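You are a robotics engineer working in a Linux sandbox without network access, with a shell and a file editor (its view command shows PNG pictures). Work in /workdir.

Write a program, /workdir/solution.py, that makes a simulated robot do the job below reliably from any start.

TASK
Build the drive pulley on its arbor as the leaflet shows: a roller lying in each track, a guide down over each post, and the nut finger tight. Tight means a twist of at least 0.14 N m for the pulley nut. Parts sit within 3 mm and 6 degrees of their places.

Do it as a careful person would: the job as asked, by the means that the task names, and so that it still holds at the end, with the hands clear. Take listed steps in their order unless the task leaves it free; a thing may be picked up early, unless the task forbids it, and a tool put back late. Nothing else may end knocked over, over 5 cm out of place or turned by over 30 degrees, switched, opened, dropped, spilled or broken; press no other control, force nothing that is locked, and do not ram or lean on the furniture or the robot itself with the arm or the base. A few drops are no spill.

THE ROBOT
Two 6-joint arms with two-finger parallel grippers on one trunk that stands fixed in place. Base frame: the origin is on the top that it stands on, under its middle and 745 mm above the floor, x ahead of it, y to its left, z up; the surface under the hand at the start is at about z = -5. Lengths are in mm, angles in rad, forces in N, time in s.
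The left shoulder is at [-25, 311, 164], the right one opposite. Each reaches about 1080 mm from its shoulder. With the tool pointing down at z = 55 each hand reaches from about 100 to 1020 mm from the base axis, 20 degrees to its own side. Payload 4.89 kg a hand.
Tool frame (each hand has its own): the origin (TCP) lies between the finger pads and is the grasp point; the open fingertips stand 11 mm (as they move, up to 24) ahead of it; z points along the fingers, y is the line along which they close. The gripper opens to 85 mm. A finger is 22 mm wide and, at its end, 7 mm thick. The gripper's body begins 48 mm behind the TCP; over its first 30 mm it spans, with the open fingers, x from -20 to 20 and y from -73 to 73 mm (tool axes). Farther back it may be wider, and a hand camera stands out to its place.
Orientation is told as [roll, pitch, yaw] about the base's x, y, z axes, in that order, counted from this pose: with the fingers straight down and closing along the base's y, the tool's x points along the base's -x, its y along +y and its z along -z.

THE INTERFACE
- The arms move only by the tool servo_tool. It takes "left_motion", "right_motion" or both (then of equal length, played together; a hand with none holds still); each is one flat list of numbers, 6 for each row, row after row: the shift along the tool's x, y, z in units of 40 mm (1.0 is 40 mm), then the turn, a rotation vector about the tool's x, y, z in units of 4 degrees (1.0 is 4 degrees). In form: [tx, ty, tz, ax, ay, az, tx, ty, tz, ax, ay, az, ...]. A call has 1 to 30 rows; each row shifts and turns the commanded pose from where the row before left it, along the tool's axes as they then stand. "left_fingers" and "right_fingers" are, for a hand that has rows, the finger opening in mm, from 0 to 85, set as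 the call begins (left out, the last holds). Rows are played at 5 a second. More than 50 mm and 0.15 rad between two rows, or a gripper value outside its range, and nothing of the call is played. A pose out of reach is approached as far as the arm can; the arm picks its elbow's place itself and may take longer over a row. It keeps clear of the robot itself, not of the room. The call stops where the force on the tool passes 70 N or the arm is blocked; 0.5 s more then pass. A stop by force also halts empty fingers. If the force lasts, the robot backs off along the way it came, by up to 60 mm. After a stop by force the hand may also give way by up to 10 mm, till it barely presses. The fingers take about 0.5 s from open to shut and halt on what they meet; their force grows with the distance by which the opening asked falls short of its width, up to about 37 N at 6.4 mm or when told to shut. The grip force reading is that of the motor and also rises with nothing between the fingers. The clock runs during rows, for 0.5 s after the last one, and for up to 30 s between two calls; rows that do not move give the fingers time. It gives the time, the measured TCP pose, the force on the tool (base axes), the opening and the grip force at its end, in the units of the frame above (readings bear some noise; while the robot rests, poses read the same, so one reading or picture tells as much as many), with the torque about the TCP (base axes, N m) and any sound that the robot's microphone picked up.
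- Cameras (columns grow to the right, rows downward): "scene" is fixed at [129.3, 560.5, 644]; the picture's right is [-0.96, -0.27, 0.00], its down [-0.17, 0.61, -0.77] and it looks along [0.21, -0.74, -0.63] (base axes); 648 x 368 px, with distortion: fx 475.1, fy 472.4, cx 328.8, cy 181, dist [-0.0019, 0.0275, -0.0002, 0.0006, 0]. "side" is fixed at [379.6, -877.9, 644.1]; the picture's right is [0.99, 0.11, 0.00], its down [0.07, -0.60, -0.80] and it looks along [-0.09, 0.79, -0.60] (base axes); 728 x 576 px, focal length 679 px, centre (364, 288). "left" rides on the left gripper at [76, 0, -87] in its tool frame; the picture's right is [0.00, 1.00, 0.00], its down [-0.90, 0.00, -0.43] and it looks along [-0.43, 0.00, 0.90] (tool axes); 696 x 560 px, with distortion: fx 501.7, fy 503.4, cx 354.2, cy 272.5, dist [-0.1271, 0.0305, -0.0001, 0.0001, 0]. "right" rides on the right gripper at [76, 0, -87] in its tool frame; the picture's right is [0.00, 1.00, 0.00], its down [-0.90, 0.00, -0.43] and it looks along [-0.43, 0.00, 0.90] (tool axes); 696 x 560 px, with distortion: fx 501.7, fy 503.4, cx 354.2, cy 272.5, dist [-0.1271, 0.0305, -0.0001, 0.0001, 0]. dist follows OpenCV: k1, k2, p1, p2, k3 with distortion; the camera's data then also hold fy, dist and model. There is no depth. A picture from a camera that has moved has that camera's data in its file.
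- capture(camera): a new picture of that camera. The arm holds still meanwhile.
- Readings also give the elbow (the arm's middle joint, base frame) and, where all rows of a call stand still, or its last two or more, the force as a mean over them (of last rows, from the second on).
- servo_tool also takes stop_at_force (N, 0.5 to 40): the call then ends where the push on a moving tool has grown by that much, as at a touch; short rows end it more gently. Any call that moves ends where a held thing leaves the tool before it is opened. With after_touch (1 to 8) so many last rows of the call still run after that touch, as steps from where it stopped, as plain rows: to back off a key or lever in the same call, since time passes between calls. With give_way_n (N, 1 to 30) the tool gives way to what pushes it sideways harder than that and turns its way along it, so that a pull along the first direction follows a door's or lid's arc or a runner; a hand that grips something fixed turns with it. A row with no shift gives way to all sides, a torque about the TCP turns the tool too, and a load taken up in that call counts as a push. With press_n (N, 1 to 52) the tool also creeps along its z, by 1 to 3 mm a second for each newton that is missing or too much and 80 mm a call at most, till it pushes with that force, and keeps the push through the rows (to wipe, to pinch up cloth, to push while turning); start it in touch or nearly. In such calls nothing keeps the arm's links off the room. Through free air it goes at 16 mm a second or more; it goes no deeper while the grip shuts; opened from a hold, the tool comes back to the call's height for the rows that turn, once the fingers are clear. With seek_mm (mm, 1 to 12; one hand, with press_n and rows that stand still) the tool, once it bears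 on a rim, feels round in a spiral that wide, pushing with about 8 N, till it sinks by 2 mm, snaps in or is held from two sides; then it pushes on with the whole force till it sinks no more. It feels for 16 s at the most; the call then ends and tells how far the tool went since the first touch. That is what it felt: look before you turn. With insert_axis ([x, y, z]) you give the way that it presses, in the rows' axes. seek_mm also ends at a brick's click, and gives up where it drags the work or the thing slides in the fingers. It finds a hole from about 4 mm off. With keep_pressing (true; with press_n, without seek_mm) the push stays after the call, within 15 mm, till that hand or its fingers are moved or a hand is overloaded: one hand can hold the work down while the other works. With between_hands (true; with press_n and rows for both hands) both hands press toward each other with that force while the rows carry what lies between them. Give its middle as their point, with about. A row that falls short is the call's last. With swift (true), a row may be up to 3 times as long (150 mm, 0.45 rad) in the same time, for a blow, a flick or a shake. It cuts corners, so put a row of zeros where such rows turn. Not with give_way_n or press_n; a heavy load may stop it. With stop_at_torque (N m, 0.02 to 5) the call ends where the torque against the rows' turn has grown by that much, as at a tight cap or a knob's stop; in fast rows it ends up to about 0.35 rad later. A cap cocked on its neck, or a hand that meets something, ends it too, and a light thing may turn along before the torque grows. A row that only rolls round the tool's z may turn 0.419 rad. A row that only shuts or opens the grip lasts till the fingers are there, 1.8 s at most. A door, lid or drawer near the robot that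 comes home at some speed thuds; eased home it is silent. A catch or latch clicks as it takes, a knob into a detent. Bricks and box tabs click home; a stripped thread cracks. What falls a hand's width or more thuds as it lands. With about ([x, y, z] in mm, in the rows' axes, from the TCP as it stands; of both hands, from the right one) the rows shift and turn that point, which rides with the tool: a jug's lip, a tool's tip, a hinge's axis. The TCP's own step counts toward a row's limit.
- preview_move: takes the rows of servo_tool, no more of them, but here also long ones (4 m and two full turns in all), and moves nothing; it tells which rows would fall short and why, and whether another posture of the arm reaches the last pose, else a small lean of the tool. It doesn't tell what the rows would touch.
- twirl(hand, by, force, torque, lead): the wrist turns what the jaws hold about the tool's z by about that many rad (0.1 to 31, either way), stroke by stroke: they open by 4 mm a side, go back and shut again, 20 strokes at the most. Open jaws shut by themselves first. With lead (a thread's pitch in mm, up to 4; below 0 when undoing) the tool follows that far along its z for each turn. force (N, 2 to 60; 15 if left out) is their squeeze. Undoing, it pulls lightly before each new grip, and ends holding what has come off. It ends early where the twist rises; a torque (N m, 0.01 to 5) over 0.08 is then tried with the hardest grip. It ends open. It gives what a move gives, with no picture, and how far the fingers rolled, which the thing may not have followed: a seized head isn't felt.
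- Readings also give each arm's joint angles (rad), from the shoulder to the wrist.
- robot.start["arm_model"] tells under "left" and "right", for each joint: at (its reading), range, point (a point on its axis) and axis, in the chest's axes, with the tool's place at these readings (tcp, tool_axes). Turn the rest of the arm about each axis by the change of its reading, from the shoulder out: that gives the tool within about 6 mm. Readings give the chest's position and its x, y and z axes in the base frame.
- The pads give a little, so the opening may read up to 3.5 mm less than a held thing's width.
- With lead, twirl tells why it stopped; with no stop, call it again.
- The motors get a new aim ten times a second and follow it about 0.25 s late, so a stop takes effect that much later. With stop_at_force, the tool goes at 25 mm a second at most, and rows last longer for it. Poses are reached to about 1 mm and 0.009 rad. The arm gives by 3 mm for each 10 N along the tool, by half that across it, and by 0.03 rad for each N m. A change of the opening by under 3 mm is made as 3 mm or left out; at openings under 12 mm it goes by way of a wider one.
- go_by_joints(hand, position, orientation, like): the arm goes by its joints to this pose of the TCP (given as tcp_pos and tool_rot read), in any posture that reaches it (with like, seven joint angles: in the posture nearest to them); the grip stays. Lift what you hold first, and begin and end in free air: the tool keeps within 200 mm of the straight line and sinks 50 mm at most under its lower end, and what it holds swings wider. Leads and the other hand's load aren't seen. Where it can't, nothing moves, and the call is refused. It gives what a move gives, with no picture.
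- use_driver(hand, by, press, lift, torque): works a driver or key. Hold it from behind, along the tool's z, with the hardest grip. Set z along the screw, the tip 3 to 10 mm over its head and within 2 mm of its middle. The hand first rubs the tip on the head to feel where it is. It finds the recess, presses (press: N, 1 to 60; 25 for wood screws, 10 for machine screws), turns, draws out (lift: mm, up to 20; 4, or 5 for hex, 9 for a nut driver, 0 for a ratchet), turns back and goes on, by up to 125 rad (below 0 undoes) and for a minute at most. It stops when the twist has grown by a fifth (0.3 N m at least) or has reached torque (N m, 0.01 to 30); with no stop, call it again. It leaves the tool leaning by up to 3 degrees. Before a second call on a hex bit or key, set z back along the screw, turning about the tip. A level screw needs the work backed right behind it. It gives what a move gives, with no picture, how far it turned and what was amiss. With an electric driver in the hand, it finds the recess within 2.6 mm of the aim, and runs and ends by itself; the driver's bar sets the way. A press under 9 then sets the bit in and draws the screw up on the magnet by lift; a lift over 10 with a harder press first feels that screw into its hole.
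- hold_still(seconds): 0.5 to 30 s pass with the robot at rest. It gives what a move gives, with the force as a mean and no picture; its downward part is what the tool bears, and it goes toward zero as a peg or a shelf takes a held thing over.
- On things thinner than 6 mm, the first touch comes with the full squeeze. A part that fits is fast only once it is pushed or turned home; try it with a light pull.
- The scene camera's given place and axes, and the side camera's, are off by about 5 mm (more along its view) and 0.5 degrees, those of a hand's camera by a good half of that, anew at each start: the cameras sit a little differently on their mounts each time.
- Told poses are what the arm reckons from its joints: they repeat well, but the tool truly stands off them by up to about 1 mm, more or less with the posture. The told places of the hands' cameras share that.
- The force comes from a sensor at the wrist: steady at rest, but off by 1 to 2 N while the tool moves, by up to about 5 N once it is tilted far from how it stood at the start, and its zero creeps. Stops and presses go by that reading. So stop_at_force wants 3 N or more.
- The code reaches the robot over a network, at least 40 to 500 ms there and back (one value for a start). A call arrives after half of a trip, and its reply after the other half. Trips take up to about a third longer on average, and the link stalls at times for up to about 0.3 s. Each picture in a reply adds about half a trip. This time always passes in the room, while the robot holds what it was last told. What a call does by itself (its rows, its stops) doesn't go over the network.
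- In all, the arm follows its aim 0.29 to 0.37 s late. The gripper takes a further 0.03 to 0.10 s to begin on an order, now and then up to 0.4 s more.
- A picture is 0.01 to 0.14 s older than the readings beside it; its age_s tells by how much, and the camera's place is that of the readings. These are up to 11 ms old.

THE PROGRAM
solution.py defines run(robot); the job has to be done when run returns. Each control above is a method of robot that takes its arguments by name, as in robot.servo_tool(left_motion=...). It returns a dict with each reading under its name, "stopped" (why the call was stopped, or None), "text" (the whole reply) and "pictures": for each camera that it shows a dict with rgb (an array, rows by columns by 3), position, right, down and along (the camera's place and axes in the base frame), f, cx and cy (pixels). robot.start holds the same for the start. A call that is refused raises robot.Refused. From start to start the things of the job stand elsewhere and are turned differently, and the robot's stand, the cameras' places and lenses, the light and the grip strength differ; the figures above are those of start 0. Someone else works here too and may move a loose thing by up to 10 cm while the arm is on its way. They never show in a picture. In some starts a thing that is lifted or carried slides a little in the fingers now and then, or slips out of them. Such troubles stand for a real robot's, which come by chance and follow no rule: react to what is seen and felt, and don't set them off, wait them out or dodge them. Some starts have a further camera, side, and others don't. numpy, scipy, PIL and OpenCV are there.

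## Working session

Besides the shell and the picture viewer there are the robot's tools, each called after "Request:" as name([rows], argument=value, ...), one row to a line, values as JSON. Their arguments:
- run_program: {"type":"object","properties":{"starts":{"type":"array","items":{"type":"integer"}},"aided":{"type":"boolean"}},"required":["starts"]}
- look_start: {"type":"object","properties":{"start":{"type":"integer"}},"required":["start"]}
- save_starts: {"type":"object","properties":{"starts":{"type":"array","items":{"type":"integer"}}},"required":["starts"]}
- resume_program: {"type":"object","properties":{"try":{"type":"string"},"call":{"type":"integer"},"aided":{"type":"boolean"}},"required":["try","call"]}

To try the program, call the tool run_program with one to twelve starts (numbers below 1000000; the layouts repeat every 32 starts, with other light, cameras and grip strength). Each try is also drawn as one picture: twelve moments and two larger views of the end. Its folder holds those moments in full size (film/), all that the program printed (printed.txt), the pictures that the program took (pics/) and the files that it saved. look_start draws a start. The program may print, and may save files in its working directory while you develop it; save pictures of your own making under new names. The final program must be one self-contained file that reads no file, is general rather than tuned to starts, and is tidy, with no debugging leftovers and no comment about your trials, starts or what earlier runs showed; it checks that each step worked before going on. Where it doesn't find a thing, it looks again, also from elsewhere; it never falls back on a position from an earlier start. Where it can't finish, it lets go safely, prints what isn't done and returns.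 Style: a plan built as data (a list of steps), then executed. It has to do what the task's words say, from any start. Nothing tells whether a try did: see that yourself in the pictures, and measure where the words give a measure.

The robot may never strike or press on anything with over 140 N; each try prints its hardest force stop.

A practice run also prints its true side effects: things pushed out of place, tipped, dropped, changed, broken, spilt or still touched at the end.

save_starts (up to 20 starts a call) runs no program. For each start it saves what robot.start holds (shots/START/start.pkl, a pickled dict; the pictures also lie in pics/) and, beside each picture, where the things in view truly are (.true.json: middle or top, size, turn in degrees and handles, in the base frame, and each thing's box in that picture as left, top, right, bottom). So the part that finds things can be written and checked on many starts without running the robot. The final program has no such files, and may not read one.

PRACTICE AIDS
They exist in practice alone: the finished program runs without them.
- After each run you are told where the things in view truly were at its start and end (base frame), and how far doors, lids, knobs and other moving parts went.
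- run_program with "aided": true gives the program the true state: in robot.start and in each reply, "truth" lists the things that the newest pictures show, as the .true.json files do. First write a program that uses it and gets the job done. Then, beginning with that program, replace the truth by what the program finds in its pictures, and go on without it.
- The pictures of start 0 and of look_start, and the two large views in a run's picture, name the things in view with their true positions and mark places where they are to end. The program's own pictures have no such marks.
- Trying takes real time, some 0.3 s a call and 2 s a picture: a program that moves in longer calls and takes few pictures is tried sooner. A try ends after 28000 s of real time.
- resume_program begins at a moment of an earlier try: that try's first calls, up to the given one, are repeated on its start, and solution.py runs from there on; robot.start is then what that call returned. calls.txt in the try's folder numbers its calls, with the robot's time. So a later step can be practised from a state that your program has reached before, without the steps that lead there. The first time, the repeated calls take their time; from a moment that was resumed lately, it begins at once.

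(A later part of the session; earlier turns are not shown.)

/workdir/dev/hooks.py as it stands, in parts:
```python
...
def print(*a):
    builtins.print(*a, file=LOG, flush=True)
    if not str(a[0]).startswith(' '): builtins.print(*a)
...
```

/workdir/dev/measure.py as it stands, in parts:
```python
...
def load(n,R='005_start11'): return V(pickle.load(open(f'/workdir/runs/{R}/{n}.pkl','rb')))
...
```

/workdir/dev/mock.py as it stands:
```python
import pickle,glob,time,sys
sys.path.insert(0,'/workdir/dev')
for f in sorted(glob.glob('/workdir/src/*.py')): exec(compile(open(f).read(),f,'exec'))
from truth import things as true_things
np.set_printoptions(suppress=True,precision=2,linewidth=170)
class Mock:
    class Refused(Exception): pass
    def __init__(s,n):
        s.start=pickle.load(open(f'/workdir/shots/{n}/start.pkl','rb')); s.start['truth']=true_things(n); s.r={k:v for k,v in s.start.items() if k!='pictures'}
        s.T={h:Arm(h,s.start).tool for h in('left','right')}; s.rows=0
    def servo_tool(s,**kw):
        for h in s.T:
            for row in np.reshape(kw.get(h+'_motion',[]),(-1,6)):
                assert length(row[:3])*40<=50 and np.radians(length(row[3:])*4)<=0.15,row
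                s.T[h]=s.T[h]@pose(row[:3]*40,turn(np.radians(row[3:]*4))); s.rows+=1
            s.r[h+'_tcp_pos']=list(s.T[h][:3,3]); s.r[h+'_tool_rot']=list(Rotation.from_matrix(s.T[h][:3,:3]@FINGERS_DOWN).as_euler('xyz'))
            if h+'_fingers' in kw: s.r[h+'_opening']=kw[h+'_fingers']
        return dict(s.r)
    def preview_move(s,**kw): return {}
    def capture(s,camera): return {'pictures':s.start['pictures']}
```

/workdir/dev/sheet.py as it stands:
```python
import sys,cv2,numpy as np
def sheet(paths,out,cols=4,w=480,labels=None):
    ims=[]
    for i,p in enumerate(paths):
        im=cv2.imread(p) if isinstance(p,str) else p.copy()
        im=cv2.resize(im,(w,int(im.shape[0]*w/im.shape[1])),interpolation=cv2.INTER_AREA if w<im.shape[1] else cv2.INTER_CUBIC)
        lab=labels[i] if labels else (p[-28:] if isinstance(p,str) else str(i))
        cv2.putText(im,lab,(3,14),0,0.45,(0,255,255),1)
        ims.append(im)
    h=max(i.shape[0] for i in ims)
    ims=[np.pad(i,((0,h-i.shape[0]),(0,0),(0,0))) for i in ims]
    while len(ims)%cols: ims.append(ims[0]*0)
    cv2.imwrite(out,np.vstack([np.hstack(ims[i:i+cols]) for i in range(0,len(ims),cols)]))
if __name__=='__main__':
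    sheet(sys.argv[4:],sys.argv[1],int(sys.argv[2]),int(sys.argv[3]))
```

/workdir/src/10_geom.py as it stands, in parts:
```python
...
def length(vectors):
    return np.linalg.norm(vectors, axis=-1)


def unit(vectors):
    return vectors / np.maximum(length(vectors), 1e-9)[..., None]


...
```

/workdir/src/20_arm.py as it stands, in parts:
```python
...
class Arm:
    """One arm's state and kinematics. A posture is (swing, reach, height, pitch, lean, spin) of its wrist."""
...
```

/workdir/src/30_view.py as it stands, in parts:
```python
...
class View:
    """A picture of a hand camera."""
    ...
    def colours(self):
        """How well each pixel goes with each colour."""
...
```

Request:
run_program(starts=[111,112,113,114,115,116,117,118,119,120])

```text
start 111: the program ran to its end; ended at 0 s after 0 calls; force stops 0; side effects: none; picture: runs/045_start111/film.png
truly, at the start (base frame, mm): black spacer ring middle [441.0, -262.0, 760.0], turned -124.0 degrees; steel bush middle [285.0, -155.0, 757.0], turned -142.0 degrees; pulley half middle [247.0, 136.0, 762.0], turned -102.0 degrees; ramp plate middle [503.0, 108.0, 746.0], turned -65.0 degrees; pulley washer middle [414.0, -303.0, 759.0], turned -124.0 degrees; roller weight middle [529.0, -116.0, 750.0], turned -28.0 degrees; roller weight middle [479.0, -94.0, 750.0], turned 127.0 degrees; roller weight middle [233.0, -75.0, 750.0], turned -83.0 degrees; roller weight middle [365.0, 25.0, 750.0], turned 69.0 degrees; roller weight middle [105.0, -152.0, 750.0], turned -58.0 degrees; roller weight middle [232.0, -292.0, 758.0], turned -168.0 degrees; nylon guide middle [401.0, 212.0, 749.0], turned 33.0 degrees; nylon guide middle [269.0, -19.0, 749.0], turned 22.0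 degrees; nylon guide middle [510.0, -51.0, 749.0], turned 119.0 degrees; pulley nut middle [366.0, 119.0, 746.0], turned 149.0 degrees
truly, at the end (base frame, mm): black spacer ring middle [441.0, -262.0, 760.0], turned -124.0 degrees; steel bush middle [285.0, -155.0, 757.0], turned -142.0 degrees; pulley half middle [247.0, 136.0, 762.0], turned -102.0 degrees; ramp plate middle [503.0, 108.0, 746.0], turned -65.0 degrees; pulley washer middle [414.0, -303.0, 759.0], turned -124.0 degrees; roller weight middle [529.0, -116.0, 750.0], turned -28.0 degrees; roller weight middle [479.0, -94.0, 750.0], turned 127.0 degrees; roller weight middle [233.0, -75.0, 750.0], turned -83.0 degrees; roller weight middle [365.0, 25.0, 750.0], turned 69.0 degrees; roller weight middle [105.0, -152.0, 750.0], turned -58.0 degrees; roller weight middle [232.0, -292.0, 758.0], turned -168.0 degrees; nylon guide middle [401.0, 212.0, 749.0], turned 33.0 degrees; nylon guide middle [269.0, -19.0, 749.0], turned 22.0 degrees; nylon guide middle [510.0, -51.0, 749.0], turned 119.0 degrees; pulley nut middle [366.0, 119.0, 746.0], turned 149.0 degrees
! #0 v0 find_arbor: the work lies on a top high above the robot's shoulders
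Could not find the arbor: the work lies on a top high above the robot's shoulders.
Not done: find the arbor; find the leaflet's stand; calibrate the hand cameras; look the table over; make room round the arbor; put the spacer ring on the arbor; put the bush on the spacer ring; press the pulley half onto the bush; lay a roller in track 1; lay a roller in track 2; lay a roller in track 3; lay a roller in track 4; lay a roller in track 5; lay a roller in track 6; make sure that no roller has been upset; put the ramp plate on; push a guide down over post 1; push a guide down over post 2; push a guide down over post 3; put the washer on; screw the nut on finger tight; clear the hands away and check the pulley.
wall 0 cpu 0 views 0 calls 0

start 112: the program ran to its end; ended at 1367 s after 573 calls; force stops 0; side effects: none; picture: runs/045_start112/film.png
truly, at the start (base frame, mm): black spacer ring middle [406.0, -265.0, 18.0], turned -95.0 degrees; steel bush middle [537.0, -353.0, 16.0], turned 50.0 degrees; pulley half middle [205.0, -11.0, 20.0], turned 170.0 degrees; ramp plate middle [468.0, 116.0, 5.0], turned 18.0 degrees; pulley washer middle [402.0, -315.0, 18.0], turned -95.0 degrees; roller weight middle [347.0, -389.0, 7.0], turned -126.0 degrees; roller weight middle [293.0, -342.0, 16.0], turned -106.0 degrees; roller weight middle [221.0, -460.0, 8.0], turned -2.0 degrees; roller weight middle [132.0, -291.0, 8.0], turned 143.0 degrees; roller weight middle [326.0, -127.0, 16.0], turned 133.0 degrees; roller weight middle [385.0, -478.0, 8.0], turned 10.0 degrees; nylon guide middle [340.0, -12.0, 7.0], turned 174.0 degrees; nylon guide middle [261.0, -146.0, 7.0], turned -138.0 degrees; nylon guide middle [186.0, -196.0, 7.0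], turned 3.0 degrees; pulley nut middle [203.0, -153.0, 5.0], turned 125.0 degrees; leaflet middle [645.0, -79.0, 131.0], turned -98.0 degrees
truly, at the end (base frame, mm): black spacer ring middle [364.0, -125.0, 30.0], turned 79.0 degrees; steel bush middle [364.0, -126.0, 49.0], turned -118.0 degrees; pulley half middle [365.0, -126.0, 53.0], turned 117.0 degrees; ramp plate middle [364.0, -125.0, 72.0], turned -3.0 degrees; pulley washer middle [364.0, -126.0, 80.0], turned 95.0 degrees; roller weight middle [352.0, -100.0, 54.0], turned 27.0 degrees; roller weight middle [392.0, -127.0, 54.0], turned -93.0 degrees; roller weight middle [336.0, -124.0, 54.0], turned -93.0 degrees; roller weight middle [349.0, -149.0, 55.0], turned 147.0 degrees; nylon guide middle [362.0, -167.0, 69.0], turned -93.0 degrees; nylon guide middle [402.0, -107.0, 69.0], turned 27.0 degrees; nylon guide middle [330.0, -103.0, 69.0], turned 147.0 degrees; pulley nut middle [364.0, -125.0, 87.0], turned 99.0 degrees; ring board middle [401.0, -325.0, 8.0], turned -95.0 degrees; roller board middle [281.0, -308.0, 4.0], turned -95.0 degrees; leaflet middle [645.0, -79.0, 131.0], turned -98.0 degrees
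! #138 v32 place: the held thing left the tool
The pulley is built.
wall 1336 cpu 206 views 109 calls 573

start 113: the program ran to its end; ended at 1156 s after 547 calls; force stops 0; side effects: none; picture: runs/045_start113/film.png
truly, at the start (base frame, mm): black spacer ring middle [401.0, -126.0, 19.0], turned -79.0 degrees; steel bush middle [140.0, -131.0, 16.0], turned -46.0 degrees; pulley half middle [186.0, 148.0, 21.0], turned -84.0 degrees; ramp plate middle [365.0, 188.0, 5.0], turned -39.0 degrees; pulley washer middle [410.0, -175.0, 18.0], turned -79.0 degrees; roller weight middle [316.0, -149.0, 17.0], turned -169.0 degrees; roller weight middle [128.0, 21.0, 9.0], turned -88.0 degrees; roller weight middle [460.0, -19.0, 9.0], turned -103.0 degrees; roller weight middle [141.0, -176.0, 9.0], turned 72.0 degrees; roller weight middle [159.0, -318.0, 9.0], turned 141.0 degrees; roller weight middle [250.0, -56.0, 8.0], turned -112.0 degrees; nylon guide middle [367.0, 306.0, 8.0], turned 27.0 degrees; nylon guide middle [244.0, 18.0, 8.0], turned -49.0 degrees; nylon guide middle [486.0, -139.0, 8.0], turned -113.0 degrees; pulley nut middle [115.0, 256.0, 5.0], turned -116.0 degrees; leaflet middle [640.0, 58.0, 132.0], turned -78.0 degrees
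truly, at the end (base frame, mm): black spacer ring middle [320.0, 8.0, 30.0], turned -11.0 degrees; steel bush middle [320.0, 9.0, 49.0], turned -38.0 degrees; pulley half middle [320.0, 9.0, 53.0], turned -112.0 degrees; ramp plate middle [319.0, 9.0, 73.0], turned -112.0 degrees; pulley washer middle [320.0, 8.0, 80.0], turned 0.0 degrees; roller weight middle [309.0, -17.0, 55.0], turned -22.0 degrees; roller weight middle [337.0, -13.0, 55.0], turned 36.0 degrees; roller weight middle [303.0, 30.0, 55.0], turned 38.0 degrees; roller weight middle [292.0, 5.0, 55.0], turned 98.0 degrees; roller weight middle [348.0, 13.0, 55.0], turned -82.0 degrees; roller weight middle [330.0, 35.0, 55.0], turned -23.0 degrees; nylon guide middle [325.0, -33.0, 69.0], turned -82.0 degrees; nylon guide middle [352.0, 35.0, 69.0], turned 38.0 degrees; nylon guide middle [281.0, 24.0, 69.0], turned 158.0 degrees; pulley nut middle [320.0, 8.0, 87.0], turned -172.0 degrees; roller board middle [289.0, -190.0, 5.0], turned -80.0 degrees
! #262 v55 take: the roller weight slipped out of the fingers
The pulley is built.
wall 1220 cpu 183 views 121 calls 547

start 114: the program ran to its end; ended at 1007 s after 473 calls; force stops 0; side effects: none; picture: runs/045_start114/film.png
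truly, at the start (base frame, mm): black spacer ring middle [415.0, -251.0, 19.0], turned -92.0 degrees; steel bush middle [262.0, -75.0, 17.0], turned -14.0 degrees; pulley half middle [138.0, 4.0, 21.0], turned 179.0 degrees; ramp plate middle [425.0, 182.0, 6.0], turned -59.0 degrees; pulley washer middle [413.0, -301.0, 19.0], turned -92.0 degrees; roller weight middle [255.0, -139.0, 10.0], turned -177.0 degrees; roller weight middle [331.0, -71.0, 18.0], turned 179.0 degrees; roller weight middle [422.0, -90.0, 18.0], turned -159.0 degrees; roller weight middle [199.0, -215.0, 10.0], turned -146.0 degrees; roller weight middle [491.0, -206.0, 10.0], turned -125.0 degrees; roller weight middle [264.0, -468.0, 10.0], turned -40.0 degrees; nylon guide middle [199.0, -168.0, 8.0], turned 108.0 degrees; nylon guide middle [251.0, 89.0, 8.0], turned 140.0 degrees; nylon guide middle [427.0, -169.0, 8.0], turned -151.0 degrees; pulley nut middle [297.0, -12.0, 6.0], turned -44.0 degrees; leaflet middle [691.0, -168.0, 132.0], turned -92.0 degrees
truly, at the end (base frame, mm): black spacer ring middle [370.0, -95.0, 31.0], turned 72.0 degrees; steel bush middle [370.0, -95.0, 50.0], turned -13.0 degrees; pulley half middle [371.0, -95.0, 54.0], turned -167.0 degrees; ramp plate middle [370.0, -95.0, 73.0], turned -166.0 degrees; pulley washer middle [370.0, -95.0, 81.0], turned -36.0 degrees; roller weight middle [343.0, -101.0, 56.0], turned 103.0 degrees; roller weight middle [389.0, -115.0, 56.0], turned -137.0 degrees; roller weight middle [351.0, -75.0, 56.0], turned 42.0 degrees; roller weight middle [362.0, -122.0, 56.0], turned 163.0 degrees; roller weight middle [379.0, -68.0, 55.0], turned -17.0 degrees; roller weight middle [397.0, -89.0, 56.0], turned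 -76.0 degrees; nylon guide middle [361.0, -54.0, 70.0], turned 104.0 degrees; nylon guide middle [340.0, -124.0, 70.0], turned -137.0 degrees; nylon guide middle [410.0, -107.0, 70.0], turned -16.0 degrees; pulley nut middle [370.0, -95.0, 88.0], turned -79.0 degrees; roller board middle [299.0, -283.0, 5.0], turned -92.0 degrees
The pulley is built.
wall 1012 cpu 145 views 94 calls 473

start 115: the program ran to its end; ended at 0 s after 0 calls; force stops 0; side effects: none; picture: runs/045_start115/film.png
truly, at the start (base frame, mm): black spacer ring middle [453.0, -216.0, 15.0], turned -106.0 degrees; steel bush middle [309.0, -220.0, 21.0], turned 5.0 degrees; pulley half middle [249.0, 182.0, 17.0], turned -83.0 degrees; ramp plate middle [457.0, -27.0, 2.0], turned -35.0 degrees; pulley washer middle [439.0, -264.0, 15.0], turned -106.0 degrees; roller weight middle [450.0, -454.0, 5.0], turned -48.0 degrees; roller weight middle [74.0, -231.0, 5.0], turned -171.0 degrees; roller weight middle [385.0, -462.0, 5.0], turned 150.0 degrees; roller weight middle [198.0, -358.0, 13.0], turned -103.0 degrees; roller weight middle [158.0, -66.0, 5.0], turned 5.0 degrees; roller weight middle [232.0, -86.0, 5.0], turned 69.0 degrees; nylon guide middle [140.0, 45.0, 4.0], turned -142.0 degrees; nylon guide middle [362.0, 24.0, 4.0], turned -41.0 degrees; nylon guide middle [233.0, -414.0, 4.0], turned 125.0 degrees; pulley nut middle [111.0, -8.0, 2.0], turned -77.0 degrees; leaflet middle [634.0, -182.0, 128.0], turned -101.0 degrees
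truly, at the end (base frame, mm): black spacer ring middle [453.0, -216.0, 15.0], turned -106.0 degrees; steel bush middle [309.0, -220.0, 21.0], turned 5.0 degrees; pulley half middle [249.0, 182.0, 17.0], turned -83.0 degrees; ramp plate middle [457.0, -27.0, 2.0], turned -35.0 degrees; pulley washer middle [439.0, -264.0, 15.0], turned -106.0 degrees; roller weight middle [450.0, -454.0, 5.0], turned -48.0 degrees; roller weight middle [74.0, -231.0, 5.0], turned -171.0 degrees; roller weight middle [385.0, -462.0, 5.0], turned 150.0 degrees; roller weight middle [198.0, -358.0, 13.0], turned -103.0 degrees; roller weight middle [158.0, -66.0, 5.0], turned 5.0 degrees; roller weight middle [232.0, -86.0, 5.0], turned 69.0 degrees; nylon guide middle [140.0, 45.0, 4.0], turned -142.0 degrees; nylon guide middle [362.0, 24.0, 4.0], turned -41.0 degrees; nylon guide middle [233.0, -414.0, 4.0], turned 125.0 degrees; pulley nut middle [111.0, -8.0, 2.0], turned -77.0 degrees; leaflet middle [634.0, -182.0, 128.0], turned -101.0 degrees
! #0 v0 find_arbor: the work lies on a top high above the robot's shoulders
Could not find the arbor: the work lies on a top high above the robot's shoulders.
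Not done: find the arbor; find the leaflet's stand; calibrate the hand cameras; look the table over; make room round the arbor; put the spacer ring on the arbor; put the bush on the spacer ring; press the pulley half onto the bush; lay a roller in track 1; lay a roller in track 2; lay a roller in track 3; lay a roller in track 4; lay a roller in track 5; lay a roller in track 6; make sure that no roller has been upset; put the ramp plate on; push a guide down over post 1; push a guide down over post 2; push a guide down over post 3; put the washer on; screw the nut on finger tight; clear the hands away and check the pulley.
wall 0 cpu 0 views 0 calls 0

start 116: the program ran to its end; ended at 1177 s after 535 calls; force stops 0; side effects: none; picture: runs/045_start116/film.png
truly, at the start (base frame, mm): black spacer ring middle [334.0, -358.0, 16.0], turned -101.0 degrees; steel bush middle [264.0, -391.0, 13.0], turned -54.0 degrees; pulley half middle [238.0, 21.0, 18.0], turned -178.0 degrees; ramp plate middle [461.0, -47.0, 2.0], turned -106.0 degrees; pulley washer middle [325.0, -407.0, 15.0], turned -101.0 degrees; roller weight middle [215.0, -173.0, 6.0], turned 157.0 degrees; roller weight middle [398.0, -284.0, 6.0], turned 150.0 degrees; roller weight middle [126.0, -328.0, 6.0], turned 63.0 degrees; roller weight middle [232.0, -277.0, 6.0], turned -62.0 degrees; roller weight middle [205.0, -233.0, 6.0], turned -162.0 degrees; roller weight middle [321.0, -556.0, 6.0], turned -12.0 degrees; nylon guide middle [357.0, -22.0, 5.0], turned -36.0 degrees; nylon guide middle [82.0, -125.0, 5.0], turned -75.0 degrees; nylon guide middle [164.0, -61.0, 5.0], turned -13.0 degrees; pulley nut middle [152.0, -217.0, 2.0], turned 19.0 degrees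; leaflet middle [549.0, -366.0, 129.0], turned -97.0 degrees
truly, at the end (base frame, mm): black spacer ring middle [305.0, -216.0, 28.0], turned -43.0 degrees; steel bush middle [305.0, -216.0, 46.0], turned 107.0 degrees; pulley half middle [305.0, -216.0, 51.0], turned -163.0 degrees; ramp plate middle [305.0, -215.0, 70.0], turned -163.0 degrees; pulley washer middle [305.0, -216.0, 77.0], turned -49.0 degrees; roller weight middle [285.0, -197.0, 52.0], turned -131.0 degrees; roller weight middle [325.0, -236.0, 52.0], turned -133.0 degrees; roller weight middle [331.0, -208.0, 52.0], turned 107.0 degrees; roller weight middle [312.0, -189.0, 52.0], turned -12.0 degrees; roller weight middle [279.0, -224.0, 52.0], turned 108.0 degrees; roller weight middle [299.0, -243.0, 52.0], turned -12.0 degrees; nylon guide middle [293.0, -176.0, 67.0], turned 107.0 degrees; nylon guide middle [276.0, -247.0, 67.0], turned -133.0 degrees; nylon guide middle [345.0, -225.0, 67.0], turned -13.0 degrees; pulley nut middle [305.0, -215.0, 85.0], turned 16.0 degrees; ring board middle [323.0, -417.0, 5.0], turned -101.0 degrees
! #369 v72 place: the held thing left the tool
The pulley is built.
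wall 1249 cpu 198 views 104 calls 535

start 117: the program ran to its end; ended at 957 s after 477 calls; force stops 0; side effects: none; picture: runs/045_start117/film.png
truly, at the start (base frame, mm): black spacer ring middle [485.0, -209.0, 11.0], turned -44.0 degrees; steel bush middle [364.0, -65.0, 9.0], turned 99.0 degrees; pulley half middle [159.0, -37.0, 13.0], turned -142.0 degrees; ramp plate middle [278.0, 37.0, -2.0], turned 21.0 degrees; pulley washer middle [521.0, -244.0, 11.0], turned -44.0 degrees; roller weight middle [439.0, -444.0, 2.0], turned 126.0 degrees; roller weight middle [239.0, -35.0, 2.0], turned -129.0 degrees; roller weight middle [260.0, -203.0, 2.0], turned 68.0 degrees; roller weight middle [445.0, -56.0, 2.0], turned -135.0 degrees; roller weight middle [220.0, -128.0, 2.0], turned 65.0 degrees; roller weight middle [435.0, -224.0, 2.0], turned 38.0 degrees; nylon guide middle [224.0, 150.0, 0.0], turned 90.0 degrees; nylon guide middle [212.0, -354.0, 0.0], turned -38.0 degrees; nylon guide middle [507.0, -53.0, 0.0], turned 132.0 degrees; pulley nut middle [428.0, 50.0, -2.0], turned 68.0 degrees; roller board middle [399.0, -315.0, -2.0], turned -51.0 degrees
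truly, at the end (base frame, mm): black spacer ring middle [328.0, -127.0, 23.0], turned -95.0 degrees; steel bush middle [328.0, -126.0, 42.0], turned 94.0 degrees; pulley half middle [328.0, -126.0, 46.0], turned -168.0 degrees; ramp plate middle [329.0, -127.0, 65.0], turned 72.0 degrees; pulley washer middle [328.0, -127.0, 73.0], turned -20.0 degrees; roller weight middle [347.0, -147.0, 48.0], turned -138.0 degrees; roller weight middle [300.0, -131.0, 48.0], turned -78.0 degrees; roller weight middle [310.0, -105.0, 48.0], turned -140.0 degrees; roller weight middle [319.0, -153.0, 48.0], turned -18.0 degrees; roller weight middle [337.0, -100.0, 48.0], turned 162.0 degrees; roller weight middle [356.0, -120.0, 48.0], turned 102.0 degrees; nylon guide middle [320.0, -86.0, 62.0], turned 102.0 degrees; nylon guide middle [297.0, -154.0, 62.0], turned -139.0 degrees; nylon guide middle [368.0, -139.0, 62.0], turned -18.0 degrees; pulley nut middle [328.0, -127.0, 80.0], turned 39.0 degrees; roller board middle [399.0, -315.0, -2.0], turned -51.0 degrees
! #174 v39 take: the roller weight slipped out of the fingers
The pulley is built.
wall 1105 cpu 174 views 110 calls 477

start 118: the program ran to its end; ended at 1092 s after 453 calls; force stops 0; side effects: none; picture: runs/045_start118/film.png
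truly, at the start (base frame, mm): black spacer ring middle [439.0, -34.0, 10.0], turned -129.0 degrees; steel bush middle [273.0, 15.0, 16.0], turned 86.0 degrees; pulley half middle [230.0, 262.0, 12.0], turned -180.0 degrees; ramp plate middle [452.0, 216.0, -3.0], turned -23.0 degrees; pulley washer middle [408.0, -73.0, 10.0], turned -129.0 degrees; roller weight middle [329.0, 231.0, 0.0], turned 52.0 degrees; roller weight middle [121.0, 40.0, 0.0], turned -97.0 degrees; roller weight middle [193.0, 73.0, 0.0], turned 115.0 degrees; roller weight middle [496.0, 105.0, 0.0], turned -68.0 degrees; roller weight middle [323.0, -212.0, 0.0], turned 45.0 degrees; nylon guide middle [245.0, 128.0, -1.0], turned 97.0 degrees; nylon guide middle [134.0, 115.0, -1.0], turned 85.0 degrees; nylon guide middle [174.0, 170.0, -1.0], turned -109.0 degrees; pulley nut middle [418.0, 373.0, -3.0], turned 87.0 degrees; leaflet middle [643.0, 66.0, 123.0], turned -104.0 degrees; ring board middle [401.0, -80.0, 0.0], turned -129.0 degrees
truly, at the end (base frame, mm): black spacer ring middle [335.0, 104.0, 22.0], turned -32.0 degrees; steel bush middle [336.0, 104.0, 41.0], turned 82.0 degrees; pulley half middle [336.0, 105.0, 45.0], turned 140.0 degrees; ramp plate middle [335.0, 104.0, 64.0], turned 21.0 degrees; pulley washer middle [335.0, 104.0, 72.0], turned -110.0 degrees; roller weight middle [309.0, 95.0, 47.0], turned 110.0 degrees; roller weight middle [340.0, 132.0, 47.0], turned -10.0 degrees; roller weight middle [315.0, 122.0, 47.0], turned -128.0 degrees; roller weight middle [358.0, 86.0, 46.0], turned -130.0 degrees; nylon guide middle [294.0, 112.0, 61.0], turned 171.0 degrees; nylon guide middle [362.0, 137.0, 61.0], turned 51.0 degrees; nylon guide middle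 [350.0, 66.0, 61.0], turned -68.0 degrees; pulley nut middle [335.0, 104.0, 79.0], turned 32.0 degrees; roller board middle [237.0, -60.0, -4.0], turned -100.0 degrees; ring board middle [401.0, -80.0, 0.0], turned -129.0 degrees; leaflet middle [643.0, 66.0, 123.0], turned -104.0 degrees
! #271 v56 take: the fingers missed the roller weight
The pulley is built.
wall 1074 cpu 139 views 91 calls 453

start 119: the program ran to its end; ended at 1273 s after 561 calls; force stops 0; side effects: none; picture: runs/045_start119/film.png
truly, at the start (base frame, mm): black spacer ring middle [371.0, -188.0, 17.0], turned -88.0 degrees; steel bush middle [339.0, -224.0, 17.0], turned 97.0 degrees; pulley half middle [124.0, 180.0, 19.0], turned 73.0 degrees; ramp plate middle [295.0, 145.0, 4.0], turned 126.0 degrees; pulley washer middle [373.0, -238.0, 17.0], turned -88.0 degrees; roller weight middle [234.0, -388.0, 7.0], turned -56.0 degrees; roller weight middle [461.0, -166.0, 7.0], turned 32.0 degrees; roller weight middle [132.0, 29.0, 7.0], turned 123.0 degrees; roller weight middle [184.0, -110.0, 7.0], turned 143.0 degrees; roller weight middle [171.0, -207.0, 6.0], turned 111.0 degrees; roller weight middle [414.0, -105.0, 7.0], turned -149.0 degrees; nylon guide middle [150.0, -221.0, 6.0], turned 180.0 degrees; nylon guide middle [433.0, -40.0, 6.0], turned -116.0 degrees; nylon guide middle [146.0, -371.0, 6.0], turned 15.0 degrees; pulley nut middle [206.0, -32.0, 4.0], turned -129.0 degrees; leaflet middle [610.0, -20.0, 130.0], turned -93.0 degrees
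truly, at the end (base frame, mm): black spacer ring middle [310.0, -56.0, 29.0], turned 142.0 degrees; steel bush middle [311.0, -56.0, 48.0], turned 151.0 degrees; pulley half middle [311.0, -56.0, 52.0], turned 47.0 degrees; ramp plate middle [310.0, -55.0, 71.0], turned 48.0 degrees; pulley washer middle [310.0, -55.0, 79.0], turned -102.0 degrees; roller weight middle [319.0, -82.0, 54.0], turned 17.0 degrees; roller weight middle [338.0, -62.0, 54.0], turned 77.0 degrees; roller weight middle [291.0, -77.0, 53.0], turned 137.0 degrees; roller weight middle [302.0, -29.0, 53.0], turned 17.0 degrees; roller weight middle [283.0, -49.0, 53.0], turned 77.0 degrees; roller weight middle [331.0, -35.0, 54.0], turned 137.0 degrees; nylon guide middle [271.0, -68.0, 68.0], turned -162.0 degrees; nylon guide middle [320.0, -15.0, 68.0], turned 77.0 degrees; nylon guide middle [341.0, -83.0, 68.0], turned -42.0 degrees; pulley nut middle [311.0, -55.0, 86.0], turned -151.0 degrees; roller board middle [254.0, -248.0, 3.0], turned -88.0 degrees
! #305 v63 take: the fingers missed the roller weight
! #475 v89 place: the held thing left the tool
The pulley is built.
wall 1273 cpu 199 views 107 calls 561

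start 120: the program ran to its end; ended at 1059 s after 441 calls; force stops 0; side effects: none; picture: runs/045_start120/film.png
truly, at the start (base frame, mm): black spacer ring middle [463.0, -268.0, 13.0], turned -82.0 degrees; steel bush middle [416.0, -170.0, 18.0], turned -123.0 degrees; pulley half middle [235.0, 9.0, 15.0], turned 28.0 degrees; ramp plate middle [409.0, 88.0, -1.0], turned -65.0 degrees; pulley washer middle [470.0, -317.0, 12.0], turned -82.0 degrees; roller weight middle [508.0, -167.0, 3.0], turned -137.0 degrees; roller weight middle [314.0, -124.0, 3.0], turned 115.0 degrees; roller weight middle [585.0, -328.0, 3.0], turned -82.0 degrees; roller weight middle [260.0, -258.0, 11.0], turned -56.0 degrees; roller weight middle [367.0, -391.0, 11.0], turned 26.0 degrees; roller weight middle [448.0, -20.0, 3.0], turned 103.0 degrees; nylon guide middle [565.0, -282.0, 2.0], turned 167.0 degrees; nylon guide middle [503.0, -58.0, 2.0], turned -143.0 degrees; nylon guide middle [529.0, 15.0, 2.0], turned 138.0 degrees; pulley nut middle [399.0, 199.0, -1.0], turned 124.0 degrees; ring board middle [472.0, -327.0, 2.0], turned -82.0 degrees
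truly, at the end (base frame, mm): black spacer ring middle [404.0, -126.0, 25.0], turned 15.0 degrees; steel bush middle [404.0, -126.0, 43.0], turned -57.0 degrees; pulley half middle [405.0, -126.0, 48.0], turned -7.0 degrees; ramp plate middle [404.0, -126.0, 67.0], turned -6.0 degrees; pulley washer middle [404.0, -126.0, 74.0], turned 77.0 degrees; roller weight middle [388.0, -148.0, 49.0], turned -37.0 degrees; roller weight middle [421.0, -104.0, 49.0], turned 144.0 degrees; roller weight middle [376.0, -123.0, 49.0], turned 83.0 degrees; roller weight middle [433.0, -129.0, 49.0], turned 83.0 degrees; roller weight middle [394.0, -101.0, 49.0], turned -157.0 degrees; roller weight middle [416.0, -152.0, 49.0], turned 23.0 degrees; nylon guide middle [400.0, -167.0, 64.0], turned -97.0 degrees; nylon guide middle [442.0, -110.0, 64.0], turned 24.0 degrees; nylon guide middle [371.0, -101.0, 64.0], turned 143.0 degrees; pulley nut middle [404.0, -126.0, 81.0], turned 97.0 degrees; roller board middle [324.0, -315.0, -1.0], turned -71.0 degrees
! #217 v49 take: the fingers missed the roller weight
The pulley is built.
wall 1077 cpu 146 views 92 calls 441
```

Request:
save_starts(starts=[111,115])

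```text
shots/111: start.pkl, pics/000_scene.true.json, pics/000_right.true.json, pics/000_left.true.json, pics/000_side.true.json
shots/115: start.pkl, pics/000_scene.true.json, pics/000_right.true.json, pics/000_left.true.json, pics/000_side.true.json
```

```bash
cd /workdir/dev; cat > t2.py <<'E'
from data import *
ims=[];L=[]
for s in 111,115:
    d=pickle.load(open('/workdir/shots/%d/start.pkl'%s,'rb'))
    for k,p in d['pictures'].items():
        ims.append(np.asarray(p['rgb'],np.uint8)[:,:,::-1].copy()); L.append('%d %s'%(s,k)); print(s,k,np.round(p['position']),np.round(p['along'],2))
    print({k:np.round(v,3).tolist() for k,v in d.items() if 'chest' in k or 'tcp' in k})
sheet(ims,'/tmp/a.png',4,380,L)
E
./py t2.py
```

```text
111 scene [  75.  820. 1384.] [ 0.17 -0.86 -0.49]
111 right [ 577. -282.  359.] [ 0.43 -0.   -0.9 ]
111 left [577. 283. 359.] [ 0.43  0.   -0.9 ]
111 side [-214. -951. 1605.] [ 0.38  0.72 -0.58]
{'left_tcp_pos': [653.4, 282.4, 271.7], 'right_tcp_pos': [653.3, -281.8, 272.0], 'chest position': [0.1, 0.0, 163.8], 'chest axes': [[1.0, 0.0, 0.0], [0.0, 1.0, 0.0], [0.0, 0.0, 1.0]]}
115 scene [ 442.    3. 1168.] [-0.19 -0.15 -0.97]
115 right [ 504. -502.  446.] [ 0.43  0.   -0.9 ]
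115 left [480.  68. 366.] [ 0.43  0.   -0.9 ]
115 side [141. 822. 565.] [ 0.09 -0.9  -0.42]
{'left_tcp_pos': [556.9, 67.6, 278.9], 'right_tcp_pos': [579.7, -501.4, 358.8], 'chest position': [0.1, 0.1, 164.1], 'chest axes': [[1.0, -0.0, 0.0], [0.0, 1.0, 0.0], [0.0, 0.0, 1.0]]}
```

View /tmp/a.png

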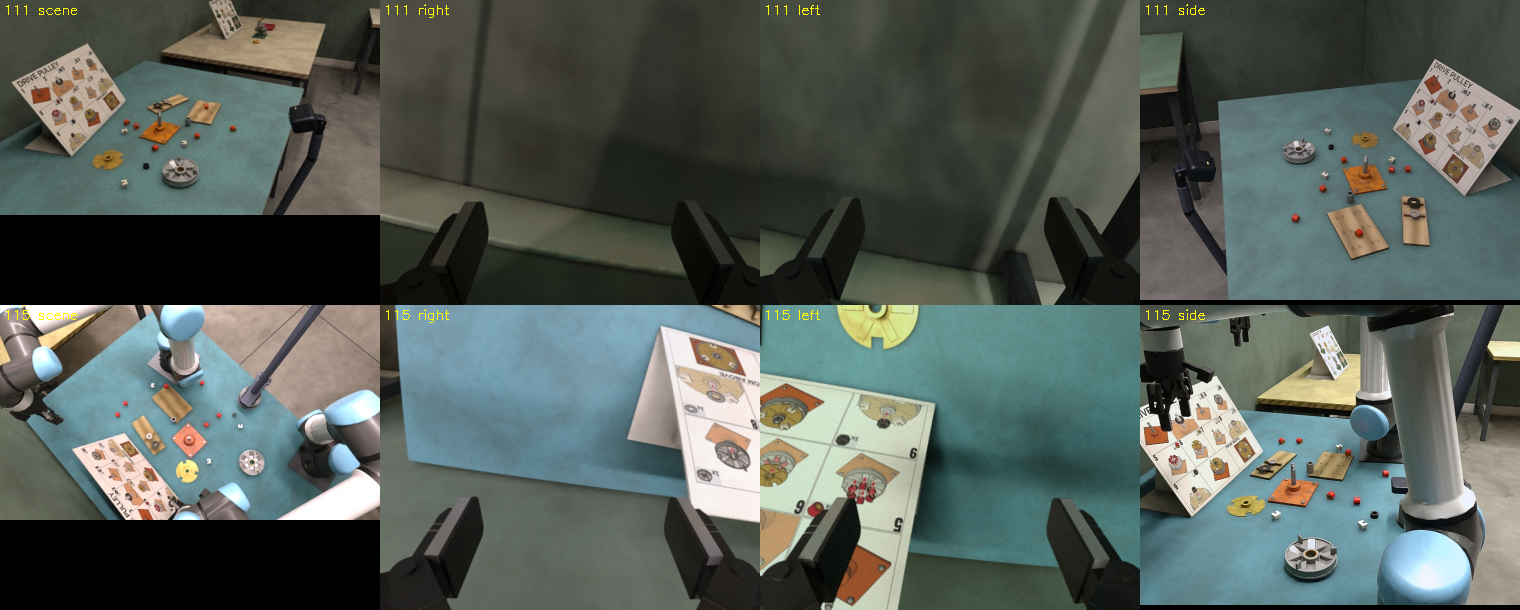

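```bash
cd /workdir/dev; cat > t3.py <<'E'
from data import *
import json
rows=[]
P={}
for f in glob.glob('/workdir/shots/*/start.pkl'): P[int(f.split('/')[3])]=f
for s in sorted(P):
    d=pickle.load(open(P[s],'rb')); p=d['pictures']['scene']; w=np.array([320,-60,0])-p['position']
    m=[]
    for h in 'left','right':
        a=Arm(h,d); v=View(d['pictures'][h],a,np.zeros((0,4))); m.append((v.colours['mat'][v.open]>.5).mean())
    rows.append('%d z%.0f d%.0f a%.0f m%.2f/%.2f'%(s,p['position'][2],length(w),np.degrees(np.arccos(unit(w)@p['along'])),*m))
for k in range(0,len(rows),5): print(' | '.join(rows[k:k+5]))
print([k for k in d]); print(d.get('text','')[:300])
E
./py t3.py; ls ../runs/039_start86 ../runs/039_start86/pics | head -20
```

```text
0 z644 d914 a6 m0.61/0.56 | 1 z1274 d1581 a29 m0.01/0.00 | 2 z795 d947 a8 m0.64/0.71 | 3 z799 d992 a9 m0.20/0.74 | 4 z1009 d1385 a3 m0.62/0.64
5 z897 d1038 a7 m0.57/0.63 | 6 z649 d1034 a6 m0.54/0.67 | 7 z935 d1059 a8 m0.67/0.59 | 8 z646 d1073 a4 m0.08/0.66 | 9 z778 d1090 a5 m0.56/0.73
10 z872 d982 a9 m0.74/0.61 | 11 z926 d1223 a2 m0.50/0.66 | 12 z778 d951 a4 m0.60/0.84 | 13 z682 d1027 a5 m0.41/0.68 | 14 z679 d997 a7 m0.39/0.71
15 z659 d1102 a8 m0.51/0.50 | 16 z717 d953 a6 m0.57/0.71 | 17 z792 d1104 a1 m0.37/0.64 | 18 z704 d1053 a2 m0.73/0.54 | 19 z836 d938 a5 m0.50/0.37
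20 z929 d1029 a13 m0.68/0.58 | 21 z815 d986 a6 m0.49/0.79 | 22 z638 d1109 a1 m0.60/0.55 | 23 z678 d1057 a2 m0.53/0.63 | 24 z852 d1052 a1 m0.50/0.80
25 z600 d1038 a2 m0.38/0.79 | 26 z647 d1035 a4 m0.48/0.59 | 27 z757 d1156 a2 m0.51/0.63 | 28 z342 d944 a10 m0.55/0.48 | 29 z635 d874 a8 m0.54/0.80
30 z657 d1179 a12 m0.31/0.56 | 31 z703 d1271 a7 m0.54/0.57 | 32 z763 d981 a4 m0.62/0.44 | 33 z1186 d1483 a31 m0.00/0.00 | 43 z712 d1140 a6 m0.51/0.70
47 z1364 d1571 a28 m0.00/0.08 | 52 z712 d868 a9 m0.74/0.66 | 57 z611 d1050 a2 m0.40/0.79 | 65 z694 d992 a4 m0.53/0.49 | 97 z1329 d1605 a28 m0.03/0.00
111 z1384 d1659 a27 m0.00/0.03 | 115 z1168 d1176 a8 m0.66/0.53 | 100011 z742 d1142 a5 m0.44/0.63
['stopped', 'text', 'clock', 'left_tcp_pos', 'left_tool_rot', 'left_force', 'left_ft_torque', 'left_opening', 'left_finger_force', 'left_joint angles', 'left_elbow', 'right_tcp_pos', 'right_tool_rot', 'right_force', 'rig
clock: 0.0
left_tcp_pos: [558.7, 49.4, 341.4]
left_tool_rot: [0.0, 0.002, 0.0]
left_force: [0.0, 0.0, 0.0]
left_ft_torque: [0.0, 0.0, 0.0]
left_opening: 85.3
left_finger_force: 0.0
left_joint angles: [0.421, 0.274, 0.0, 1.271, 1.545, 1.569, 0.422]
left_elbow: [162.1, 367.0, 572.9]
right_tcp_pos: [48
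../runs/039_start86:
film
film.png
log.txt
pics
printed.txt
solution.py

../runs/039_start86/pics:
000_left.json
000_left.png
000_right.json
000_right.png
000_scene.json
000_scene.png
000_side.json
000_side.png
```

```bash
cd /workdir; cat src/50_rig.py
```

```text
# ---------------------------------------------------------------- moving about

BODY_MARGIN, ARM_MARGIN, ROOM_MARGIN, TRAVEL_MARGIN = 6.0, 18.0, 12.0, 14.0
FOREARM_MARGIN, WRIST_MARGIN = 30.0, 18.0
DETOURS = sorted(itertools.product((-1, 0, 35, 75, 130, 200, 290), (0, -80, 80, -170, 170)),    # upwards, outwards
                 key=lambda detour: detour[0] + 0.6 * abs(detour[1]))
PARKINGS = [(swing, reach, 430.0, 0.0, 0.0, 0.0) for swing, reach in
            ((-1.2, 380), (-0.8, 380), (-1.7, 380), (-0.4, 380), (-2.3, 380), (0.0, 360), (-2.8, 380), (0.35, 340),
             (0.7, 340))]


def line(start, end, step=40.0, swing=0.13):
    """Poses along a straight line, without the first."""
    rotation = turn_of(start[:3, :3].T @ end[:3, :3])
    shift = end[:3, 3] - start[:3, 3]
    count = max(1, int(np.ceil(max(length(shift) / step, length(rotation) / swing))))
    return [pose(start[:3, 3] + shift * k / count, start[:3, :3] @ turn(rotation * k / count))
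            for k in range(1, count + 1)]


def rows_through(start, tools):
    rows = []
    for before, after in zip([start, *tools], tools):
        step = inverse(before) @ after
        rows += [*step[:3, 3] / 40, *np.degrees(turn_of(step[:3, :3])) / 4]
    return [float(value) for value in rows]


def spaced(tools, step, swing):
    """Thins a dense path out to rows that are no longer than given, and shorter at its ends."""
    shifts = length(np.diff(tools[:, :3, 3], axis=0))
    turns = np.linalg.norm(np.diff(tools[:, :3, :3], axis=0), axis=(1, 2)) / np.sqrt(2)
    progress = np.r_[0, np.cumsum(np.maximum(shifts / step, turns / swing))]
    paces = np.r_[0.5, np.ones(max(0, int(np.ceil(progress[-1] - 1.4)))), 0.6, 0.3]
    marks = np.cumsum(paces)[:-1] * progress[-1] / paces.sum()
    return tools[np.unique(np.r_[np.searchsorted(progress, marks), len(tools) - 1])]


class Rig:
    """The robot, and what it knows of the room."""

    def __init__(self, robot):
        self.robot = robot
        self.arms = [Arm(name, robot.start) for name in ("right", "left")]
        self.active = self.arms[0]
        self.parked = set()
        self.calibrated = []
        self.things = []
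        self.table = -5.0         # roughly; it is measured on the arbor's base
        self.unseen_up_to = 275.0    # anything may stand this high until the table has been looked over
        self.shyness = 0.0        # the further room that is kept since the robot's own guard stopped an arm
        self.wall = None          # (outward direction, distance)

    def other(self, arm):
        return self.arms[1 - self.arms.index(arm)]

    def note(self, reply):
        for arm in self.arms:
            arm.read(reply)
        return reply

    # ---- clearances

    def robot_room(self, arm, tools, opening):
        """The room to spare from the mast, the arm's own links, the wall and the leaflet, for each pose."""
        upper, forearm, wrist = arm.link_balls(tools)
        hand = self._hand(arm, tools, opening, coarse=True)
        whole = np.concatenate([upper[:, 6:], forearm, wrist, hand], 1)
        room = np.min([gap_between(whole, MAST), gap_between(np.concatenate([wrist, hand], 1), upper),
                       gap_between(hand, forearm[:, :-1])], axis=0) - BODY_MARGIN - self.shyness / 2
        if self.wall is not None:
            room = np.minimum(room, (self.wall[1] - whole[..., :3] @ self.wall[0] - whole[..., 3])[:, 8:].min(1))
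        for thing in self.things:
            if thing.kind is LEAFLET:
                bulk = whole[:, whole[0, :, 3] > 0]
                room = np.minimum(room, (thing.distance(bulk[..., :3]) - bulk[..., 3]).min(1) - ROOM_MARGIN)
        return np.minimum(room, arm.leeway(tools))

    def room_from_other(self, arm, tools, opening, other_tool):
        whole = np.concatenate([*arm.link_balls(tools), self._hand(arm, tools, opening, coarse=True)], 1)
        return gap_between(whole, self.other(arm).all_balls(other_tool)) - ARM_MARGIN - self.shyness

    def gap_to_things(self, arm, tools, opening, ignore=()):
        """The gap between the hand, with its load and forearm, and the things on the table, for each pose."""
        _, forearm, wrist = arm.link_balls(tools)
        hand = np.concatenate([self._hand(arm, tools, opening), forearm[:, 4:] + [0, 0, 0, FOREARM_MARGIN],
                               wrist + [0, 0, 0, WRIST_MARGIN]], 1)
        gaps = hand[..., 2] - hand[..., 3] - self.table - self.unseen_up_to
        for thing in self.things:
            near = length(hand[..., :3] - thing.place) - hand[..., 3] < thing.kind.radius + 20
            if thing not in ignore and near.any():
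                gaps[near] = np.minimum(gaps[near], thing.distance(hand[near][:, :3]) - hand[near][:, 3])
        return gaps.min(1)

    @staticmethod
    def _hand(arm, tools, opening, coarse=False):
        hand = hand_balls(opening)
        if arm.load:
            hull = arm.load.kind.hull
            hand = np.vstack([hand, balls(carry_points(arm.load.frame, hull[::1 + len(hull) // 90]), 0)])
        if coarse:
            hand = np.vstack([hand[hand[:, 3] > 0], hand[hand[:, 3] == 0][::9]])
        places = np.einsum("nij,mj->nmi", tools[:, :3, :3], hand[:, :3]) + tools[:, None, :3, 3]
        return np.concatenate([places, np.broadcast_to(hand[:, 3:], places.shape[:2] + (1,))], -1)

    # ---- routes

    def paths(self, arm, goal, opening):
        """Yields the paths to a pose that are clear of everything but the other arm, the shortest first."""
        ends = np.array([arm.tool, goal])
        room = min(self.robot_room(arm, ends, opening).min() - 2, 8)
        gap = min(self.gap_to_things(arm, ends, opening).min() - 2, TRAVEL_MARGIN)
        share = np.linspace(0, 1, 600)
        for rise, bulge in DETOURS:
            lifted = ends.copy()
            if rise >= 0:
                lifted[:, 2, 3] = ends[:, 2, 3].max() + rise
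            postures = np.linspace(*arm.posture(lifted), len(share))
            postures[:, 1] += bulge * np.sin(PI * share)
            across = arm.tools(postures)
            across[:, 2, 3] = np.linspace(*lifted[:, 2, 3], len(share))
            path = np.concatenate([np.linspace(ends[0], lifted[0], 200), across, np.linspace(lifted[1], ends[1], 200)])
            samples = spaced(path, 20, 0.12)
            if (arm.leeway(samples).min() >= room and self.robot_room(arm, samples, opening).min() >= room
                    and self.gap_to_things(arm, samples, opening).min() >= gap):
                yield path

    def route(self, arm, paths, opening, other_tool):
        """Poses along the first of the paths that the other arm leaves clear, or None."""
        for path in paths:
            rooms = self.room_from_other(arm, np.array([path[0], *spaced(path, 20, 0.12)]), opening, other_tool)
            if rooms[-1] > 0 and rooms.min() >= min(rooms[0] - 2, rooms[-1] - 2, 16):
                return list(spaced(path, 28 if arm.load else 39, 0.13))
        return None

    def accepts(self, arm, tools):
        """Whether the robot's own check lets the arm pass through these poses."""
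        tools = tools[::-(1 + len(tools) // 30)][::-1]
        try:
            reply = self.robot.preview_move(**{arm.name + "_motion": rows_through(arm.aim, tools)})
        except self.robot.Refused:
            return False
        return not any("would fall short" in key for key in reply)

    def parkings(self, arm):
        stands = arm.tools(np.array(PARKINGS))
        return list(stands[self.robot_room(arm, stands, arm.opening) > 15]) if self.wall else []

    def stands_for(self, arm, tools, opening):
        """The poses in which the other arm may wait while this one takes the given ones; cramped ones last."""
        other = self.other(arm)
        stands = self.parkings(other)
        if other in self.parked or not stands:
            stands.insert(0, other.tool)
        rooms = np.array([self.room_from_other(arm, np.array(tools), opening, stand).min() for stand in stands])
        return [stands[k] for k in np.argsort(-np.minimum(rooms // 8, 3), kind="stable") if rooms[k] > 0]

    def park(self, arm, stand):
        """Takes an arm to a pose in which it waits. Tells whether there was a way."""
        way = self.route(arm, self.paths(arm, stand, arm.opening), arm.opening, self.other(arm).tool)
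        if way is None or not self.accepts(arm, way):
            return False
        self.move(arm, way)
        self.parked.add(arm)
        return True

    def travel(self, arm, goal, then=(), fingers=None, sight=None):
        """Goes to a pose, with room left for the poses that follow. Tells whether there was a way."""
        other = self.other(arm)
        opening = arm.opening if fingers is None else fingers
        stands = [stand for stand in self.stands_for(arm, [goal, *then], opening)
                  if sight is None or gap_between(sight, other.all_balls(stand)) > 0]
        cramped = fingers is not None and self.gap_to_things(arm, arm.tool[None], fingers)[0] < 2
        paths, in_the_way = self.paths(arm, goal, arm.opening if cramped else opening), False
        for stand, paths in zip(stands, itertools.tee(paths, len(stands))):
            way = self.route(arm, paths, opening, stand)
            if way and (stand is other.tool or self.park(other, stand)):
                if not self.accepts(arm, way + list(then)):
                    return False
                self.active = arm
                self.parked.discard(arm)
                self.move(arm, way + [goal], None if cramped else fingers)
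                if cramped:
                    self.set_fingers(arm, fingers)
                return True
            in_the_way = in_the_way or bool(way)
        return (in_the_way and arm not in self.parked and any(self.park(arm, stand) for stand in self.parkings(arm))
                and self.travel(arm, goal, then, fingers, sight))

    def edge_out(self, arm):
        """Leaves a cramped spot in short straight steps."""
        ways = unit(grid((0, -1, 1), (0, -1, 1), (0, 1)))
        for _ in range(8):
            tools = np.array([shifted(arm.tool, 12 * way) for way in ways])
            rooms = np.minimum(self.robot_room(arm, tools, arm.opening),
                               self.room_from_other(arm, tools, arm.opening, self.other(arm).tool))
            gaps = self.gap_to_things(arm, tools, arm.opening)
            gains = np.minimum(rooms, 60) - min(rooms[0], 60) + 4 * np.minimum(gaps - min(gaps[0], 8), 0)
            if gains.max() < 2:
                return
            self.move(arm, [tools[gains.argmax()]])

    # ---- motion

    def play(self, arm, tools, fingers=None, **options):
        """Plays rows through the given poses. Gives the reason if they were stopped."""
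        if fingers is not None:
            options[arm.name + "_fingers"] = float(fingers)
        while len(tools):
            batch, tools = list(tools[:30]), list(tools[30:])
            options[arm.name + "_motion"] = rows_through(arm.aim, batch)
            stopped = self.note(self.robot.servo_tool(**options))["stopped"]
            arm.reckon_aim(arm.tool if stopped else batch[-1])
            self.shyness += 12 * ("arm near" in (stopped or ""))
            if stopped and "left the tool" in stopped and not arm.load:    # bent fingertips only sprang back
                tools = batch[np.argmin([np.linalg.norm(tool - arm.tool) for tool in batch]):] + tools
            elif stopped or length(arm.tool[:3, 3] - batch[-1][:3, 3]) > 9:
                return stopped or "the arm fell short"
        return None

    def move(self, arm, tools, fingers=None):
        stopped = self.play(arm, tools, fingers)
        if stopped:
            raise Setback(stopped)

    def set_fingers(self, arm, opening):
        self.play(arm, [arm.aim] * 3, opening)

    # ---- looking

    def snap(self, arm):
        picture = self.robot.capture(camera=arm.name)["pictures"][arm.name]
        other = self.other(arm)
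        return View(picture, arm, np.vstack([MAST, other.all_balls(other.tool), arm.link_balls(arm.tool)[0]]))

    def look_at(self, target, distance, arms=None, like=None, unlike=(), spot=18.0):
        """Takes a picture of a point from above: with a tool turned as `like`, if possible, and from
        elsewhere than the eyes `unlike`. Gives None if no hand can get a clear sight of it."""
        leans = [0 * Z] + [turn(Z * k * PI / 4) @ X * lean for lean in (0.25, 0.5, 0.75) for k in range(8)]
        axes = np.array([turn(lean) @ turn(Z * k * PI / 6) @ FINGERS_DOWN @ turn(Y * CAMERA_TILT)
                         for lean in leans for k in range(12)])
        eyes = target - distance * axes @ CAMERA_AXIS
        tools = np.array([pose(eye - axis @ CAMERA_PLACE, axis) for eye, axis in zip(eyes, axes)])
        cost = 4 * np.repeat(length(np.array(leans)), 12) + 1.5 * np.arccos(np.clip(-axes[:, 2, 2], -1, 1))
        if like is not None:
            cost = 10 * np.linalg.norm(axes - like, axis=(1, 2))
        for eye in unlike:
            cost += 12 * np.maximum(0, 0.45 - length(unit(eyes - target) - unit(eye - target)))
        choices = []
        for arm in arms or self.calibrated or self.arms:
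            spin = abs(arm.posture(tools)[:, 5] - arm.posture(arm.tool)[5])
            choices += [(cost[k] + 0.2 * spin[k] + 1.2 * (arm is not self.active), k, arm)
                        for k in np.flatnonzero(arm.leeway(tools) > 8)]
        tries = 0
        for _, k, arm in sorted(choices, key=lambda choice: choice[0]):
            tool = tools[k:k + 1]
            sight = np.linspace([*target + 10 * Z, spot], [*eyes[k], 0], 14)
            in_the_way = [thing.distance(sight[2:, :3]) - sight[2:, 3] for thing in self.things
                          if length(thing.place[:2] - target[:2]) > 15 and thing.kind.radius > 50]
            if (self.robot_room(arm, tool, WIDE_OPEN) < 20 or self.gap_to_things(arm, tool, WIDE_OPEN) < TRAVEL_MARGIN
                    or gap_between(sight, np.vstack([MAST, arm.link_balls(tool[0])[0]])) < 0
                    or np.min(in_the_way, initial=0) < -4):
                continue
            if self.travel(arm, tools[k], fingers=WIDE_OPEN, sight=sight):
                return self.snap(arm)
            tries += 1
            if tries == 15:
                break
        return None
```

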